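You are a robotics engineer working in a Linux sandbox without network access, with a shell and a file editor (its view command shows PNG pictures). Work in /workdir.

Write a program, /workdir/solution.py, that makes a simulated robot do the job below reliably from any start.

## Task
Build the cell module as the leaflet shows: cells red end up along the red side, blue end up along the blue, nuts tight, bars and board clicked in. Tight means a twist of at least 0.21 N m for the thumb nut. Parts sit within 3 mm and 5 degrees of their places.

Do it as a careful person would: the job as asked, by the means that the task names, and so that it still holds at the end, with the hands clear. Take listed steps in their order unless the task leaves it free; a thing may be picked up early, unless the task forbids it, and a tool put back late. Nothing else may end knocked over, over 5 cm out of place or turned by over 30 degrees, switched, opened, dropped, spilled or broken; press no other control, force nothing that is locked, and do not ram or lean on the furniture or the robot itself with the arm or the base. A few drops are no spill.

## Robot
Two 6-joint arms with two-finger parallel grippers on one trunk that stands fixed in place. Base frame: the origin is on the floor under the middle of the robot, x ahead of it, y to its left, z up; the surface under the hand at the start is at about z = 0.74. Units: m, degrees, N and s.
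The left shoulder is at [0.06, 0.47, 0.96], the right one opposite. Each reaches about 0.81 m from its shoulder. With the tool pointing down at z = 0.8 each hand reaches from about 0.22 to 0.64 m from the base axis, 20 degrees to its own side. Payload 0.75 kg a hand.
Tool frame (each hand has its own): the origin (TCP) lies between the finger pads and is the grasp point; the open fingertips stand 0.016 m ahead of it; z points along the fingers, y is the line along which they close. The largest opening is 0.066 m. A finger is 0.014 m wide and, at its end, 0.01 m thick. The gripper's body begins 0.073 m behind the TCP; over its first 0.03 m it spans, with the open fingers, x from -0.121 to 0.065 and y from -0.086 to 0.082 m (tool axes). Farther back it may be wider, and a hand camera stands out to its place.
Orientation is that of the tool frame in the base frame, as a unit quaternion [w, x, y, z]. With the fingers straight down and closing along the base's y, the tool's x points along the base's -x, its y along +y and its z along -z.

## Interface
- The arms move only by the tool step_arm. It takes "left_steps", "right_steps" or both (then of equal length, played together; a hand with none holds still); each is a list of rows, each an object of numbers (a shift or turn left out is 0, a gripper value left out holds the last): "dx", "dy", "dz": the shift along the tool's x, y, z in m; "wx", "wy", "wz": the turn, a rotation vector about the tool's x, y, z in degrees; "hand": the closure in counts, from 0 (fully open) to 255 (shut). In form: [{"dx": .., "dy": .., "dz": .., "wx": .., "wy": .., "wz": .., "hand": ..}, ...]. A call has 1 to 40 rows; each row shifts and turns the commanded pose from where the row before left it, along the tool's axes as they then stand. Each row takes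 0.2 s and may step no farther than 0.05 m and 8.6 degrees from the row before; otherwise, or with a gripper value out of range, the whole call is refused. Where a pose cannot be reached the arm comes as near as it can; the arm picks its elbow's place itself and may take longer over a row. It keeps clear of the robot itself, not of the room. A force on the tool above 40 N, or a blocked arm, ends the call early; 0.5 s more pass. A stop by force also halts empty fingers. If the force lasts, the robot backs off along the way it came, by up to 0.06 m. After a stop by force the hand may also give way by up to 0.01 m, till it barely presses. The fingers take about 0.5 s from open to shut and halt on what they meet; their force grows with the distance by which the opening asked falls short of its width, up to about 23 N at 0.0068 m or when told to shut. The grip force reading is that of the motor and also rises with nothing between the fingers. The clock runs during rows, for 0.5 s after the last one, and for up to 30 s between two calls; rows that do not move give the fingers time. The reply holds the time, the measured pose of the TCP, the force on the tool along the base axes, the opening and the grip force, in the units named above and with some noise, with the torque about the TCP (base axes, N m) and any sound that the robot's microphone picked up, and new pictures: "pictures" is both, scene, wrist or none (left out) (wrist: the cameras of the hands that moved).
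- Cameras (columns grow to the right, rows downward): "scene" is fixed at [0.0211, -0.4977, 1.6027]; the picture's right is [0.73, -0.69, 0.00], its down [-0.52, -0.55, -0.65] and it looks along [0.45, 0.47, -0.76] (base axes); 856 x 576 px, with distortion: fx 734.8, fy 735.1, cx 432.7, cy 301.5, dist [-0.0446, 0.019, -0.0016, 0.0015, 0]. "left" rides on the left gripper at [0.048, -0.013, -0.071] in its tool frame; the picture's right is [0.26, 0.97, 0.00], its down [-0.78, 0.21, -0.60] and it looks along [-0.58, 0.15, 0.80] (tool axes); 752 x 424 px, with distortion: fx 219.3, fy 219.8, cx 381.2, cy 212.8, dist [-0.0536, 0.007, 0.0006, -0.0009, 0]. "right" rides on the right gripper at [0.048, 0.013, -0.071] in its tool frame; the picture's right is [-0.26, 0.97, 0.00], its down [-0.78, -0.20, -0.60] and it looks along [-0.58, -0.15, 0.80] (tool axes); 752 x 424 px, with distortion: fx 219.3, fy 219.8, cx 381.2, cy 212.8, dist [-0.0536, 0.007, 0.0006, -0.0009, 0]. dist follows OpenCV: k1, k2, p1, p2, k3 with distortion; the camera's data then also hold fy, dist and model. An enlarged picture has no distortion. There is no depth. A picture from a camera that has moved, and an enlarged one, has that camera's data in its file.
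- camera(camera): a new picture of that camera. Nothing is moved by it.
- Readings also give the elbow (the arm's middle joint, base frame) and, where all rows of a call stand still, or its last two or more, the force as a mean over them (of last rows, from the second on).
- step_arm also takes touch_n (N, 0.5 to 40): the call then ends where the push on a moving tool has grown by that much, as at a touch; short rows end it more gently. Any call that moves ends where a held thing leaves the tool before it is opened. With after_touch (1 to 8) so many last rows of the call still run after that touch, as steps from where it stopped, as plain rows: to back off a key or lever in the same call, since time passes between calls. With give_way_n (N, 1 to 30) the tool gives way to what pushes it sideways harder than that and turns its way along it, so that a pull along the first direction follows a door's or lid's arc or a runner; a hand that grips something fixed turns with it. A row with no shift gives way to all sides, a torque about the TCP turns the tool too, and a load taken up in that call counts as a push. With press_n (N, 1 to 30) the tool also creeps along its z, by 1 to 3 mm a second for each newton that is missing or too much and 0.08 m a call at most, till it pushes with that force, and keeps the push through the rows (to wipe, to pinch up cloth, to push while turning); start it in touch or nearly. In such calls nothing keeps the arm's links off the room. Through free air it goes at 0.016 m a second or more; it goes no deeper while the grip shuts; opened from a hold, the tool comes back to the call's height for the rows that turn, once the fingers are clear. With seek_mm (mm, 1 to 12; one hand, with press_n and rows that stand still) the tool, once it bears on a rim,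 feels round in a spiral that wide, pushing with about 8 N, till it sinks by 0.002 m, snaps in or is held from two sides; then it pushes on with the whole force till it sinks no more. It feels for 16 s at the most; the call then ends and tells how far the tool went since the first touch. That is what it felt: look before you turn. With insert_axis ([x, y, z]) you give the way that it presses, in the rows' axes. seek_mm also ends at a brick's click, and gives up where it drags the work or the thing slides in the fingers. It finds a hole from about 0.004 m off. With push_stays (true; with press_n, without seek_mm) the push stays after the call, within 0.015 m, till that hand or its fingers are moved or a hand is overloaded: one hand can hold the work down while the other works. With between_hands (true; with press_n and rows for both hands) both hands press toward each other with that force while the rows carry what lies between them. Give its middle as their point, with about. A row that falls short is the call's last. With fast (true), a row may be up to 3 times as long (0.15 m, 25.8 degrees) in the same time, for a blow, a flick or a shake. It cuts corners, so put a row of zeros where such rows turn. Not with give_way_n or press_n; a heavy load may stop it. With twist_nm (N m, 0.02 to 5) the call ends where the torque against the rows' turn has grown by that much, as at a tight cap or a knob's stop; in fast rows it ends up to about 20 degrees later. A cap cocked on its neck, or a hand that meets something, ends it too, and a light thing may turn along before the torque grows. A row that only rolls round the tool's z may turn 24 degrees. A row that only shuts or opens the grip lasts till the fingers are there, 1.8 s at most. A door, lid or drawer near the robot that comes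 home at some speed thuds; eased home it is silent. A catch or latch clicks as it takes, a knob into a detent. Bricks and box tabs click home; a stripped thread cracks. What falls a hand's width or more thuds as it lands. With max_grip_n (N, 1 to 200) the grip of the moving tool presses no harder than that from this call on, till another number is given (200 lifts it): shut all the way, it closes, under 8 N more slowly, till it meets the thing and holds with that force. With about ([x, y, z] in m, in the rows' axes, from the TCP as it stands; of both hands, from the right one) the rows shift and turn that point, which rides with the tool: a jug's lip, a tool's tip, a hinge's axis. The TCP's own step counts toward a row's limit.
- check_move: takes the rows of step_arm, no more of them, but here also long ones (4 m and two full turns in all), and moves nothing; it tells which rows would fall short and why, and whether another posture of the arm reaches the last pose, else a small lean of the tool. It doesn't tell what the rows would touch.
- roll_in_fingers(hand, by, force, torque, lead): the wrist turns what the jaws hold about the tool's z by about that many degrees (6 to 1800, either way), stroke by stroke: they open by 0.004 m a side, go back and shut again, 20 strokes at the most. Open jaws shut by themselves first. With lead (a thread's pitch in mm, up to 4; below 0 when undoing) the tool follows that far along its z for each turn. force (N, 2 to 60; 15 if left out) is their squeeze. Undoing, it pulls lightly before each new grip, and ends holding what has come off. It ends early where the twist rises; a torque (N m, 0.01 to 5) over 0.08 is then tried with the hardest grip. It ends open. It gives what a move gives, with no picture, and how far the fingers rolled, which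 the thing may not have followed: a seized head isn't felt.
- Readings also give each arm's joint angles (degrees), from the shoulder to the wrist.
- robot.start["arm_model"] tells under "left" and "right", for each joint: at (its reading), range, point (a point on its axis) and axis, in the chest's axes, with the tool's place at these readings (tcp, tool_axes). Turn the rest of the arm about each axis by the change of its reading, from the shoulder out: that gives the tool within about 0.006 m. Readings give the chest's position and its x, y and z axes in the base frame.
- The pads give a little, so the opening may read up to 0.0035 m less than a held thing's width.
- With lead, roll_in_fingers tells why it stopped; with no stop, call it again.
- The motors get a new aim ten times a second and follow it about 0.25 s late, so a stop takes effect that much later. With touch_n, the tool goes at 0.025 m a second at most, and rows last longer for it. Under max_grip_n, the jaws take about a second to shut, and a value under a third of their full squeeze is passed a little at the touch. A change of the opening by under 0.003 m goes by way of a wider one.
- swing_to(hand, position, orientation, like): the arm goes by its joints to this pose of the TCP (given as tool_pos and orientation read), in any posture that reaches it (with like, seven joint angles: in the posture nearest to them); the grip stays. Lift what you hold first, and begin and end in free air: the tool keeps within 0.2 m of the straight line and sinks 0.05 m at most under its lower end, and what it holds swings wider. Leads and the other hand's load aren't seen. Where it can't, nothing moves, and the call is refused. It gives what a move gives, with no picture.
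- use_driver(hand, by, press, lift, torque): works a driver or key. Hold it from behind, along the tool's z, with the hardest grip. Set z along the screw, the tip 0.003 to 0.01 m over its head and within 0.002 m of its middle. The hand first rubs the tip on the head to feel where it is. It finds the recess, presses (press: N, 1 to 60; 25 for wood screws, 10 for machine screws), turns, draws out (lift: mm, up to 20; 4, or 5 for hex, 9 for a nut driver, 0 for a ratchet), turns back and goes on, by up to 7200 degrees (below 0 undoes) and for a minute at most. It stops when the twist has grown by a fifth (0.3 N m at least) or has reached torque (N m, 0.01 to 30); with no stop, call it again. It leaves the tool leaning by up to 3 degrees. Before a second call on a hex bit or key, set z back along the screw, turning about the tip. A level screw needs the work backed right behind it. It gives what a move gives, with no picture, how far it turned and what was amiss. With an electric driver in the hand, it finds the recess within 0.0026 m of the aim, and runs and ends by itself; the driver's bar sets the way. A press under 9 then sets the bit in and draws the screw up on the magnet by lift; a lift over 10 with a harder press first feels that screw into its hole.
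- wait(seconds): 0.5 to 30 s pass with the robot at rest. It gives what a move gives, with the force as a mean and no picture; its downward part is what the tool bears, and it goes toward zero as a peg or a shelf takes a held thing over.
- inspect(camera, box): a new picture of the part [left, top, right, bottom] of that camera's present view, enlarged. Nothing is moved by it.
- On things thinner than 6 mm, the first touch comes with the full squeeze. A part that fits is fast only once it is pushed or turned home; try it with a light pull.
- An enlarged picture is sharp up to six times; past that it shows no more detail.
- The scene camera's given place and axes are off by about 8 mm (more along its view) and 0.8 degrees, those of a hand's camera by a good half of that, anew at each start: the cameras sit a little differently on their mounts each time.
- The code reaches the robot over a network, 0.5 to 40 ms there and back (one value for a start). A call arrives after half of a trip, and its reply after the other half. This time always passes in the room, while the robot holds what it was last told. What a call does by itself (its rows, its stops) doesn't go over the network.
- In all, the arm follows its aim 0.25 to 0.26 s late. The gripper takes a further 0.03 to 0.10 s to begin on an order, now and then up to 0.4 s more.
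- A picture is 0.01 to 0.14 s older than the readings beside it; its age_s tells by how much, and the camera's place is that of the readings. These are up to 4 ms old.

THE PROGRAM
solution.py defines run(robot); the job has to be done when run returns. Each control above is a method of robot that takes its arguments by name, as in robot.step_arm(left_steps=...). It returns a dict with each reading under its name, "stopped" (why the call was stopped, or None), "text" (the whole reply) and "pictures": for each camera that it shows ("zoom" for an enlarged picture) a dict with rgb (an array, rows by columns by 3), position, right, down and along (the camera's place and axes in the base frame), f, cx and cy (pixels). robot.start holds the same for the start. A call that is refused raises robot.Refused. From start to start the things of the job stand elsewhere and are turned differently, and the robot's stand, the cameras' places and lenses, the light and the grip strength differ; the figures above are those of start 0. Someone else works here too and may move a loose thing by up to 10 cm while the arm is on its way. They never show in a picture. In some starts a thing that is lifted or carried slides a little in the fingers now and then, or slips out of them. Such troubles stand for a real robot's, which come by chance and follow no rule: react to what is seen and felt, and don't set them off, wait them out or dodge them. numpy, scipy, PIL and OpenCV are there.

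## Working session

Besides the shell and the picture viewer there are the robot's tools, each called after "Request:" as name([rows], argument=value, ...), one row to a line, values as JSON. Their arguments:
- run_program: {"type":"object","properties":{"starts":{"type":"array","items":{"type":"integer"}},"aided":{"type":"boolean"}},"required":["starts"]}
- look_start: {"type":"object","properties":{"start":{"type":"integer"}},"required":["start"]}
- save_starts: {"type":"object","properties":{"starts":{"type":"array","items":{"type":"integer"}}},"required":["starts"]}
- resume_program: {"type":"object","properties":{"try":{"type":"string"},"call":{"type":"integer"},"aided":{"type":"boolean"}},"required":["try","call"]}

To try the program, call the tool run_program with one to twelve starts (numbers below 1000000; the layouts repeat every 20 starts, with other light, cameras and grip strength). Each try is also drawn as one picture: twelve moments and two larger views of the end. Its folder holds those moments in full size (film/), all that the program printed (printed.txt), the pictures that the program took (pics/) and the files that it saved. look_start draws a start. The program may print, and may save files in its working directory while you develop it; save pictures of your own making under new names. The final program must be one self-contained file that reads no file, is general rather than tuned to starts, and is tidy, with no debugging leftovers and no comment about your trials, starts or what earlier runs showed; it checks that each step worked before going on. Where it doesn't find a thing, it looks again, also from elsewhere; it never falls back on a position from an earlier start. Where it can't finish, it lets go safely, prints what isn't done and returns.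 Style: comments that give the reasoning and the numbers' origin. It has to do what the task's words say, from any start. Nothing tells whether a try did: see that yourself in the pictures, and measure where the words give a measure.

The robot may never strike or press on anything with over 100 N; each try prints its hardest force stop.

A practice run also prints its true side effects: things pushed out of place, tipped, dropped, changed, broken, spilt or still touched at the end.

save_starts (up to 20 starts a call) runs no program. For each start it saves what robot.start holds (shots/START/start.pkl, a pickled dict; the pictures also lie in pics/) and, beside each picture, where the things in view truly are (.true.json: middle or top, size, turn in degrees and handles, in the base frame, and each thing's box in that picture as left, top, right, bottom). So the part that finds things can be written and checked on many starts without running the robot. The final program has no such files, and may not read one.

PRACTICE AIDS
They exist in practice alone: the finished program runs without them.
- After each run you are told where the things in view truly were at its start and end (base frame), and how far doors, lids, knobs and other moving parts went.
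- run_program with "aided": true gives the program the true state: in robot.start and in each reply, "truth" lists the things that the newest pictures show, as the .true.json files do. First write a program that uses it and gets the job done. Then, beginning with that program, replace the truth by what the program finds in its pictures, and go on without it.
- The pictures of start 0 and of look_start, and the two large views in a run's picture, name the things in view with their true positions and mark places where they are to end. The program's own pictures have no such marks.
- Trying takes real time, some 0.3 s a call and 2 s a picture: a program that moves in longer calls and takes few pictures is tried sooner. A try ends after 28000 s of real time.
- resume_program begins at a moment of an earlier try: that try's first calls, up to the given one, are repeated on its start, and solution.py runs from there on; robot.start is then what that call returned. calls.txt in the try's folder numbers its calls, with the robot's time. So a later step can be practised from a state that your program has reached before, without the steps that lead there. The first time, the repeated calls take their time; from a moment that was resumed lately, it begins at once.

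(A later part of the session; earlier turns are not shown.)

View /workdir/v/a.png

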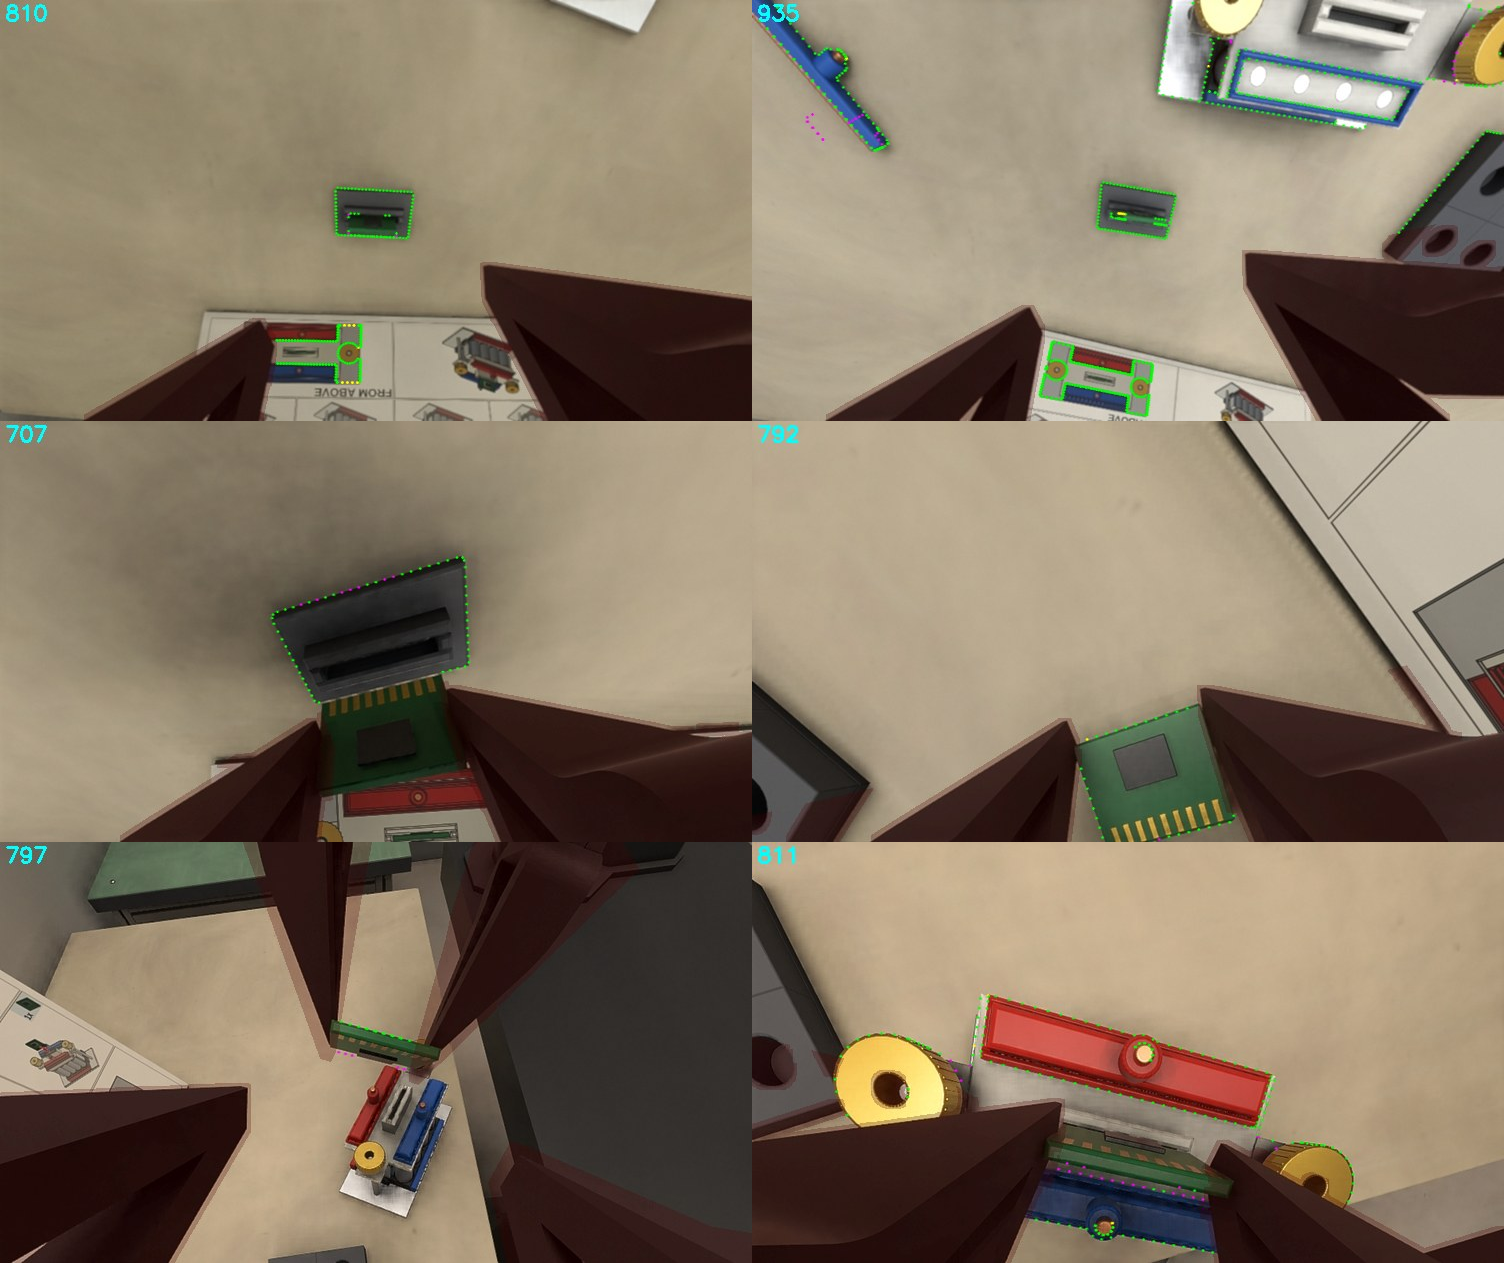

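```bash
cd /workdir; grep -h END runs/024*/log.txt | tr '\n' ' '; tail -8 runs/024_start100/log.txt | cut -c1-160; for s in 100 103 107; do grep -B7 "force" runs/024_start$s/log.txt | head -9 | cut -c1-200; echo; done; dev/W 024 101 150 176; dev/W 024 108 661 735 | grep -v "look#\|ranked"
```

```text
END 0 cpu 1203 END 2 cpu 629 END 1 cpu 319 END 2 cpu 352 END 3 cpu 268 END 2 cpu 358 END 3 cpu 228 END 3 cpu 324 END 3 cpu 273 END 2 cpu 339 END 2 cpu 342 END 3 cpu 233   File "/workdir/dev/drops.py", line 46, in drops
    log('SKIP',seat.kind,t);print('skip',seat.kind);job.persist(job.put_away)
                                                    ~~~~~~~~~~~^^^^^^^^^^^^^^
  File "/workdir/src/p9_job.py", line 632, in persist
    raise Trouble(str(last))
core.Trouble: there is no room to put the board down

END 0 cpu 1203
1859 t=3232 above [1.3 -1.2 23.4|-0.5 -0.8 -0.0]
1863 t=3238 sunk [1.3 -0.8 23.3|0.1 -0.8 0.1] 0
   look#1865 6 red bar=0.12/0.74/0.6 red bar=0.00/0.71/0.6 holder=0.68/0.81/0.2 
1865 t=3239 held part not found
1865 t=3239 seen [0.0 -1.7 23.6|-0.1 -0.6 0.1]
   look#1868 7 red bar=0.14/0.73/0.6 red bar=0.40/0.84/0.6 red bar=0.77/0.80/0.6 nut=0.67/1.00/0.8 
1869 t=3244 above [2.8 -0.1 20.4|-0.5 -0.8 -0.0]
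  !#1873 stops so far: 1, the hardest at 40 N / stopped in row 8 (right hand): the force on the tool passed its limit at 40 N (the readings are from after the stop); the commanded pose is now the meas
1873 t=3250 TROUBLE the right arm was stopped: stopped in row 8 (right hand): the force on the tool passed its limit at 40 N (the readings are from after the stop); the commanded pose is now the measu

   TRUTH strip[0.548, 0.111, 0.752] t90 y-4.0
   ranked#43 1.81:w1(556.6 140.9 751.0) 1.69:w1(551.7 79.0 751.0) 1.48:w1(533.9 143.0 751.0) 1.27:w1(512.7 144.8 751.0)
   look#43 6 +strip=1.00/0.81/1.0 
43 t=121 searched []
43 t=121 fetch strip left 16 cost 14.55 (554.6 118.9 751.0)
   look#48 1 strip=0.65/0.76/1.0 
52 t=138 took strip [9.5 6.4 11.9|-1.1 1.6 0.2] 0.0266
  !#53 stops so far: 1, the hardest at 40 N / stopped in row 1 (left hand): the force on the tool passed its limit at 40 N (the readings are from after the stop); the commanded pose is now the measure

   look#775 3 nut=0.75/0.95/0.7 
775 t=1317 seen [0.0 -1.0 -1.9|0.3 0.3 -0.0]
779 t=1321 left [0.1 -0.0 -0.2|0.3 1.0 0.0] verdict 3 0
SEATED nut
CHECKPOINT 779
779 t=1321 fetch red bar right 0 cost 0.5698 (343.9 -249.9 754.8)
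   look#783 6 cell=0.35/1.00/0.2 
  !#788 stops so far: 1, the hardest at 40 N / stopped in row 1 (right hand): the force on the tool passed its limit at 40 N (the readings are from after the stop); the commanded pose is now the measu

150 t=422 held part not found
   look#150 strip=0.96/0.26/0.7 strip=0.96/0.26/0.7 strip=0.91/0.27/0.7
   look#152 strip=0.85/1.00/0.7
154 t=432 slid [-14.5 -0.0 2.7|0.1 1.6 0.5]
   look#154 strip=0.83/0.34/0.7 strip=0.63/0.96/0.7
157 t=442 TROUBLE the strip didn't hang as it should in the other hand
158 t=442 deliver right 0 inf inf
   look#161 1 strip=0.80/0.55/0.6 
   bare 0.404 198
161 t=452 TROUBLE something lay where the strip was to be put down
163 t=456 deliver right 0 inf inf
   look#166 2 strip=0.82/0.49/0.6 
   bare 0.4449 227
166 t=462 TROUBLE something lay where the strip was to be put down
168 t=466 deliver right 0 inf inf
   look#171 4 strip=0.98/0.39/0.6 
   bare 0.5041 246
171 t=476 TROUBLE something lay where the strip was to be put down
173 t=479 deliver right 0 inf inf
   look#176 2 strip=0.84/0.48/0.6 
   bare 0.4449 227
176 t=488 TROUBLE something lay where the strip was to be put down
SKIP strip something lay where the strip was to be put down
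661 t=1171 held part not found
DROP nut 0.002 (468.0 -179.8 778.1)
662 t=1174 TROUBLE the nut slipped out of the right hand
   TRUTH nut[0.489, -0.18, 0.755] t90 y-87.0 nut[0.34, -0.059, 0.838] t0 y125.0
666 t=1180 searched []
666 t=1180 fetch nut right 74 cost 19.61 (490.3 -177.9 758.0)
674 t=1198 took nut [0.5 -0.6 -0.5|0.1 0.1 0.1] 0.0283
676 t=1200 deliver right 74 inf inf
683 t=1219 held part not found
686 t=1224 took nut [-0.6 -0.1 -0.2|0.1 -0.3 -0.2] 0.0291
689 t=1231 deliver left 0 inf inf
693 t=1245 held part not found
695 t=1247 held part not found
698 t=1256 TROUBLE the nut didn't hang as it should in the other hand
699 t=1256 deliver left 0 inf inf
   bare 1 148
711 t=1272 fetch nut left 16 cost 16.6 (521.8 389.8 749.3)
720 t=1287 took nut [-1.2 0.3 -0.9|0.0 -0.3 0.1] 0.0285
722 t=1288 deliver left 16 inf 16.54
   bare 1 199
734 t=1310 fetch nut right 46 cost 11.67 (552.1 56.7 749.3)
```

```bash
cd /workdir; ls; wc -l src/*.py dev/*.py; cat solution.py
```

```text
dev
final.py
old
pics
runs
shots
solution.py
src
start0
v
    99 src/p1_geom.py
   182 src/p2_shapes.py
   320 src/p3_view.py
    78 src/p4_kin.py
   433 src/p5_map.py
    73 src/p6_eye.py
   305 src/p7_arm.py
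   227 src/p8_plan.py
   704 src/p9_job.py
    13 dev/build.py
     3 dev/core.py
    20 dev/d1.py
    27 dev/dims.py
    39 dev/dims2.py
    51 dev/drops.py
     6 dev/ed.py
    13 dev/f1.py
    19 dev/f2.py
    55 dev/fing.py
   101 dev/harness.py
    51 dev/kin.py
     4 dev/lp.py
    20 dev/m2.py
    42 dev/meas.py
    63 dev/mock.py
    15 dev/n1.py
     8 dev/n2.py
     7 dev/n3.py
     6 dev/o.py
     8 dev/oo.py
    22 dev/q1.py
     9 dev/q2.py
    16 dev/r1.py
    15 dev/r2.py
    11 dev/rs.py
    18 dev/s1.py
    23 dev/s2.py
    15 dev/s3.py
    10 dev/s4.py
    10 dev/s5.py
    16 dev/s6.py
     7 dev/snap.py
     9 dev/t1.py
    24 dev/t10.py
    20 dev/t11.py
    22 dev/t12.py
    20 dev/t13.py
    12 dev/t14.py
    17 dev/t15.py
     9 dev/t16.py
    11 dev/t17.py
    23 dev/t18.py
    16 dev/t2.py
    60 dev/t3.py
    35 dev/t4.py
    23 dev/t5.py
    12 dev/t6.py
    10 dev/t7.py
    16 dev/t8.py
     6 dev/t9.py
    38 dev/tv.py
    18 dev/vis.py
  3565 total
import sys
sys.path.insert(0,'/workdir/dev')
from drops import drops
def run(robot): drops(robot)
```

```bash
cd /workdir; cat src/p1_geom.py src/p2_shapes.py
```

```text
import collections
import functools
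import itertools
import re

import cv2
import numpy as np
from scipy.spatial.transform import Rotation

cv2.setNumThreads(1)
MM = 1e-3
DEG = np.pi / 180
TABLE = 0.74
EYE = np.eye(3)
UP = EYE[2]
inv = np.linalg.inv
norm = np.linalg.norm


# ---------------------------------------------------------------- poses

def turn(vector):
    return cv2.Rodrigues(np.asarray(vector, float))[0]


def turn_of(matrix):
    return Rotation.from_matrix(matrix).as_rotvec()


def rx(a):
    return turn([a, 0, 0])


def ry(a):
    return turn([0, a, 0])


def rz(a):
    return turn([0, 0, a])


def pose(rotation=EYE, place=(0, 0, 0)):
    m = np.eye(4)
    m[:3, :3], m[:3, 3] = rotation, place
    return m


def shift(x=0.0, y=0.0, z=0.0):
    return pose(EYE, (x, y, z))


def apply(m, points):
    return np.asarray(points) @ m[:3, :3].T + m[:3, 3]


def nudged(m, d):
    """Pose m shifted by d[:3] and turned by d[3:] about its own origin, in the outer axes."""
    return pose(turn(d[3:]) @ m[:3, :3], m[:3, 3] + d[:3])


def gap(a, b):
    """The nudge that takes pose b to pose a."""
    return np.r_[a[:3, 3] - b[:3, 3], turn_of(a[:3, :3] @ b[:3, :3].T)]


def yaw_of(m):
    return np.arctan2(m[1, 0], m[0, 0])


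def first(entry):
    return entry[0]


def wrap(a):
    return (a + np.pi) % (2 * np.pi) - np.pi


def unit(v):
    return v / np.maximum(norm(v, axis=-1, keepdims=True), 1e-12)


def spread(*sigmas):
    return np.diag(np.square(sigmas))


def root(covariance):
    values, vectors = np.linalg.eigh(covariance)
    return vectors * np.sqrt(np.maximum(values, 0))


def carry(lever):
    """Takes a nudge of a rigid body about one point to the same nudge about a point lever away."""
    m = np.eye(6)
    m[:3, 3:] = np.cross(EYE, lever).T
    return m


def both(rotation):
    return np.kron(np.eye(2), rotation)


# ---------------------------------------------------------------- shapes of the parts

WOOD, RED, BLUE, GOLD, GREEN, PAD, BLACK, SLATE, GREY, METAL, WHITE, COPPER, DOT, HIDDEN, BORE = range(15)


class Shape:
    """A part as boxes (colour, x0, x1, y0, y1, z0, z1), upright cylinders (colour, x, y, r, z0, z1)
    and bores (x, y, r, z0, z1) through them, all given in mm, with its origin under its middle."""

    def __init__(self, boxes=(), cylinders=(), bores=()):
        boxes = np.array(boxes, float).reshape(-1, 7)
        cylinders = np.array(cylinders, float).reshape(-1, 6)
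        self.colours = np.r_[boxes[:, 0], cylinders[:, 0]].astype(int)
        self.low = np.minimum(boxes[:, 1::2], boxes[:, 2::2]) * MM
        self.high = np.maximum(boxes[:, 1::2], boxes[:, 2::2]) * MM
        self.cylinders = cylinders[:, 1:] * MM
        self.bores = np.array(bores, float).reshape(-1, 5) * MM
        self.points, self.tangents, self.tints = self._edges()
        self.skin = self.edges_from((1, 0.3, 0))[0]
        self.middle = (self.points.min(0) + self.points.max(0)) / 2
        self.radius = norm(self.points - self.middle, axis=1).max() + MM

    def _edges(self):
        points, tangents, tints = [], [], []
        for low, high, colour in zip(self.low, self.high, self.colours):
            for axis in range(3):
                n = int(np.clip((high[axis] - low[axis]) / (3 * MM), 2, 24))
                for ends in itertools.product((low, high), repeat=2):
                    p = np.empty((n, 3))
                    p[:, axis] = low[axis] + (high[axis] - low[axis]) * (np.arange(n) + 0.5) / n
                    for k in (0, 1):
                        p[:, (axis + 1 + k) % 3] = ends[k][(axis + 1 + k) % 3]
                    points.append(p)
                    tangents.append(np.tile(EYE[axis], (n, 1)))
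                    tints += [colour] * n
        colours = [*self.colours[len(self.low):], *[METAL] * len(self.bores)]
        for (x, y, r, z0, z1), colour in zip(np.r_[self.cylinders, self.bores], colours):
            a = np.linspace(0, 2 * np.pi, 28 if r > 8 * MM else 12, endpoint=False) + 0.1
            for z in (z0, z1) if z1 - z0 > 0.5 * MM else (z1,):
                points.append(np.c_[x + r * np.cos(a), y + r * np.sin(a), z + 0 * a])
                tangents.append(np.c_[-np.sin(a), np.cos(a), 0 * a])
                tints += [colour] * len(a)
        return np.concatenate(points), np.concatenate(tangents), np.array(tints)

    def edges_from(self, eye):
        """Points and tangents on the fixed edges and on the cylinders' outlines as seen from eye."""
        points, tangents = [self.points], [self.tangents]
        for x, y, r, z0, z1 in self.cylinders:
            away = np.hypot(eye[0] - x, eye[1] - y)
            n = int((z1 - z0) / (2.5 * MM))
            if n and away > 1.05 * r:
                z = z0 + (z1 - z0) * (np.arange(n) + 0.5) / n
                for side in (-1, 1):
                    a = np.arctan2(eye[1] - y, eye[0] - x) + side * np.arccos(r / away)
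                    points.append(np.c_[x + r * np.cos(a) + 0 * z, y + r * np.sin(a) + 0 * z, z])
                    tangents.append(np.tile(UP, (n, 1)))
        return np.concatenate(points), np.concatenate(tangents)

    @staticmethod
    def _span_in_cylinders(rows, eye, rays):
        ox, oy = eye[0] - rows[:, 0], eye[1] - rows[:, 1]
        a = rays[:, :1] ** 2 + rays[:, 1:2] ** 2
        b = rays[:, :1] * ox + rays[:, 1:2] * oy
        root = np.sqrt(np.maximum(b * b - a * (ox * ox + oy * oy - rows[:, 2] ** 2), 0))
        t0, t1 = (rows[:, 3] - eye[2]) / rays[:, 2:], (rows[:, 4] - eye[2]) / rays[:, 2:]
        return (np.maximum((-b - root) / a, np.minimum(t0, t1)),
                np.minimum((-b + root) / a, np.maximum(t0, t1)))

    def cast(self, eye, rays):
        """Distance (inf for a miss) and colour of the first surface along each unit ray."""
        rays = np.where(np.abs(rays) < 1e-7, 1e-7, rays)
        enter, leave = self._span_in_cylinders(self.cylinders, eye, rays)
        if len(self.low):
            t0, t1 = (self.low - eye) / rays[:, None], (self.high - eye) / rays[:, None]
            enter = np.c_[np.minimum(t0, t1).max(2), enter]
            leave = np.c_[np.maximum(t0, t1).min(2), leave]
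        for start, end in zip(*(t.T for t in self._span_in_cylinders(self.bores, eye, rays))):
            k = np.flatnonzero(end > start)
            inside = (enter[k] > start[k, None] - 1e-6) & (enter[k] < end[k, None])
            enter[k] = np.where(inside, end[k, None], enter[k])
        enter[(enter > leave - 1e-7) | (enter < 0)] = np.inf
        nearest = enter.argmin(1)
        return enter[np.arange(len(rays)), nearest], self.colours[nearest]

    def distance(self, points):
        """How far each point lies outside the part (bores count as solid)."""
        p = points[:, None]
        c = self.cylinders
        to_boxes = norm(np.maximum(np.maximum(self.low - p, p - self.high), 0), axis=2)
        to_cylinders = np.hypot(np.maximum(norm(p[..., :2] - c[:, :2], axis=2) - c[:, 2], 0),
                                np.maximum(np.maximum(c[:, 3] - p[..., 2], p[..., 2] - c[:, 4]), 0))
        return np.c_[to_boxes, to_cylinders].min(1)


SIDES = (-1, 1)
POLES = ((-1, RED), (1, BLUE))
SOCKETS_X, SOCKETS_Y, STUDS_X, FRAMES_Y, DOT_PITCH = (-39, -13, 13, 39), 24, 70, 27.5, 13.33


def bar_shape(colour):
    """Upright faces of copper mirror what is near: the bar's sole the table, and its post the knob."""
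    return Shape([(WOOD, -50, 50, -7, 7, 0, 3), (colour, -50, 50, -7, 7, 3, 10.3)],
                 [(colour, 0, 0, 6.4, 10.3, 24.8), (HIDDEN, 0, 0, 2.9, 24.8, 30.5), (COPPER, 0, 0, 2.9, 30.5, 30.6)])


# Sizes as measured on enlarged pictures of the parts. The holders have their red side at -y.
SHAPES = {
    "holder": Shape(
        [(METAL, -85, 85, -45, 45, 0, 5.7)]
        + [(BLACK, -52, 52, s * 10.4, s * 38, 5.7, 18.8) for s in SIDES]
        + [(BLACK, s * 50.5, s * 56, -10.4, 10.4, 5.7, 18.8) for s in SIDES]
        + [(c, -52, 52, s * 38, s * 44.5, 5.7, 18.8) for s, c in POLES],
        [(METAL, s * STUDS_X, 0, 3.9, 5.7, 96) for s in SIDES],
        [(x, s * SOCKETS_Y, 11, 5.7, 18.8) for s in SIDES for x in SOCKETS_X]),
    "top": Shape(
        [(WHITE, -57.6, 57.6, -38.8, 38.8, 8, 12.9), (HIDDEN, -52, 52, -37.3, 37.3, 0, 8),
         (WHITE, -82, 82, -14, 14, 8, 12.9), (WHITE, -25, 25, -6.8, 6.8, 12.9, 31.6),
         (HIDDEN, -20.8, 20.8, -2.2, 2.2, 31.6, 31.7)]
        + [(c, -53.4, 53.4, s * y, s * (y + 3), 12.9, 17.7) for s, c in POLES for y in (17, 35)]
        + [(c, t * 50.4, t * 53.4, s * 20, s * 35, 12.9, 17.7) for s, c in POLES for t in SIDES],
        [], [(s * STUDS_X, 0, 4.5, 8, 12.9) for s in SIDES]),
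    "rack": Shape([(SLATE, -100, 100, -55, 55, 0, 21.7)], [],
                  [(x, s * 27.5, 11.7, 5, 21.7) for x in (-75, -25, 25, 75) for s in SIDES]),
    # An A3 card; it is known by the plan of the module that is printed at its lower right.
    "leaflet": Shape(
        [(HIDDEN, -210, 210, 0, 299, -3, 0), (WHITE, 12, 186, 4, 84, 0, 0.05), (GREY, 34, 164, 10, 77, 0, 0.1),
         (RED, 60, 138.5, 11, 30, 0, 0.2), (BLUE, 60, 138.5, 57, 76, 0, 0.2)],
        [(GOLD, x, 43.5, 12, 0, 0.2) for x in (46.8, 151.8)]),
    # The strip's bevels and upright faces mirror what is near: the pads, and lower down the table.
    "strip": Shape(
        [(WOOD, -50, 50, -10, 10, 0, 18), (HIDDEN, -50, 50, -10, 10, 18, 43), (METAL, -49, 49, -9, 9, 43, 44)]
        + [(PAD, -48, 48, s * 10, s * 12.4, 18, 39.8) for s in SIDES],
        [(DOT, i * DOT_PITCH, 0, 3.4, 44, 44.1) for i in range(-3, 4)]),
    "red bar": bar_shape(RED),
    "blue bar": bar_shape(BLUE),
    "board": Shape([(GREEN, -20, 20, -2, 2, 0, 35.3), (HIDDEN, -8, 8, -3.7, 3.7, 9, 28.3)]),
    "stand": Shape([(SLATE, -34, 34, -20, 20, 0, 4.9)]
                   + [(SLATE, -26, 26, s * 2.5, s * 8, 4.9, 15) for s in SIDES]
                   + [(SLATE, s * 20.5, s * 26, -2.5, 2.5, 4.9, 15) for s in SIDES]),
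    "nut": Shape([], [(GOLD, 0, 0, 15.2, 5.4, 18.4), (GOLD, 0, 0, 8.6, 0, 5.4),
                      (BORE, 0, 0, 4.4, 18.4, 18.5), (BORE, 0, 0, 4.4, -0.1, 0)]),
    "cell": Shape([], [(BLUE, 0, 0, 10.35, 0.3, 13.2), (GREY, 0, 0, 10.35, 13.2, 56.5), (RED, 0, 0, 10.35, 56.5, 69.7),
                       (METAL, 0, 0, 4.6, 69.7, 69.8), (METAL, 0, 0, 7, 0.2, 0.3)]),
}
# From nearby, a cell's bare chamfers show as well.
CLOSE_UPS = {"cell": Shape([], [
    (BLUE, 0, 0, 10.45, 1, 13.2), (GREY, 0, 0, 10.45, 13.2, 56.5), (RED, 0, 0, 10.45, 56.5, 69),
    (GREY, 0, 0, 10.4, 0.8, 69.2), (GREY, 0, 0, 9.85, 0.3, 69.7),
    (BLUE, 0, 0, 9.2, 0, 0.3), (GREY, 0, 0, 7, -0.1, 0), (RED, 0, 0, 9.2, 69.7, 70), (GREY, 0, 0, 4.6, 70, 70.1)])}
# Rows of like features also fit one place along.
PITCHES = {"strip": DOT_PITCH * MM}
LONG = ("holder", "top", "strip", "red bar", "blue bar")
COUNTS = {kind: {"cell": 8, "nut": 2}.get(kind, 1) for kind in SHAPES}
ROUND = ("cell", "nut")
CELL_LENGTH = 70 * MM
RACK_FLOOR = 5 * MM
BACKDROP = Shape([(GREY, -900, 900, -900, 900, 0, 1)])
COLLAR = Shape([(SLATE, -30, 30, -15, 15, 0, 15)])


def lying(rotation, height):
    return pose(rotation, (0, 0, height * MM))


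# The ways a part can rest on the table, the one in which it is laid out first, each with the colour
# that gives it away and a point (mm, in the part's frame) where that colour shows from above.
RESTS = {
    "leaflet": [(lying(rx(60 * DEG), 2), BLUE, (99, 66, 0))],
    "holder": [(shift(), RED, (0, -41, 19))],
    "top": [(shift(), RED, (0, -36, 18))],
    "rack": [(shift(), SLATE, (0, 0, 22))],
    "strip": [(shift(), PAD, (0, 11, 36)), (lying(rx(90 * DEG), 11), PAD, (0, 12, 28))],
    "red bar": [(shift(), RED, (25, 0, 10)), (lying(rx(90 * DEG), 7), RED, (25, 7, 7))],
    "blue bar": [(shift(), BLUE, (25, 0, 10)), (lying(rx(90 * DEG), 7), BLUE, (25, 7, 7))],
    "board": [(lying(EYE, 6), GREEN, (14, 0, 33)), (lying(rx(90 * DEG), 3.5), GREEN, (14, 2, 18))],
    "nut": [(shift(), GOLD, (0, 0, 18)), (lying(rx(180 * DEG), 18.5), GOLD, (0, 0, 5)),
            (lying(rx(90 * DEG), 15.2), GOLD, (0, 14, 12))],
    "cell": [(shift(), RED, (0, 0, 68)), (lying(rx(180 * DEG), 70), BLUE, (0, 0, 2)),
             (lying(rx(90 * DEG), 10.5), RED, (0, 8, 63))],
}
```

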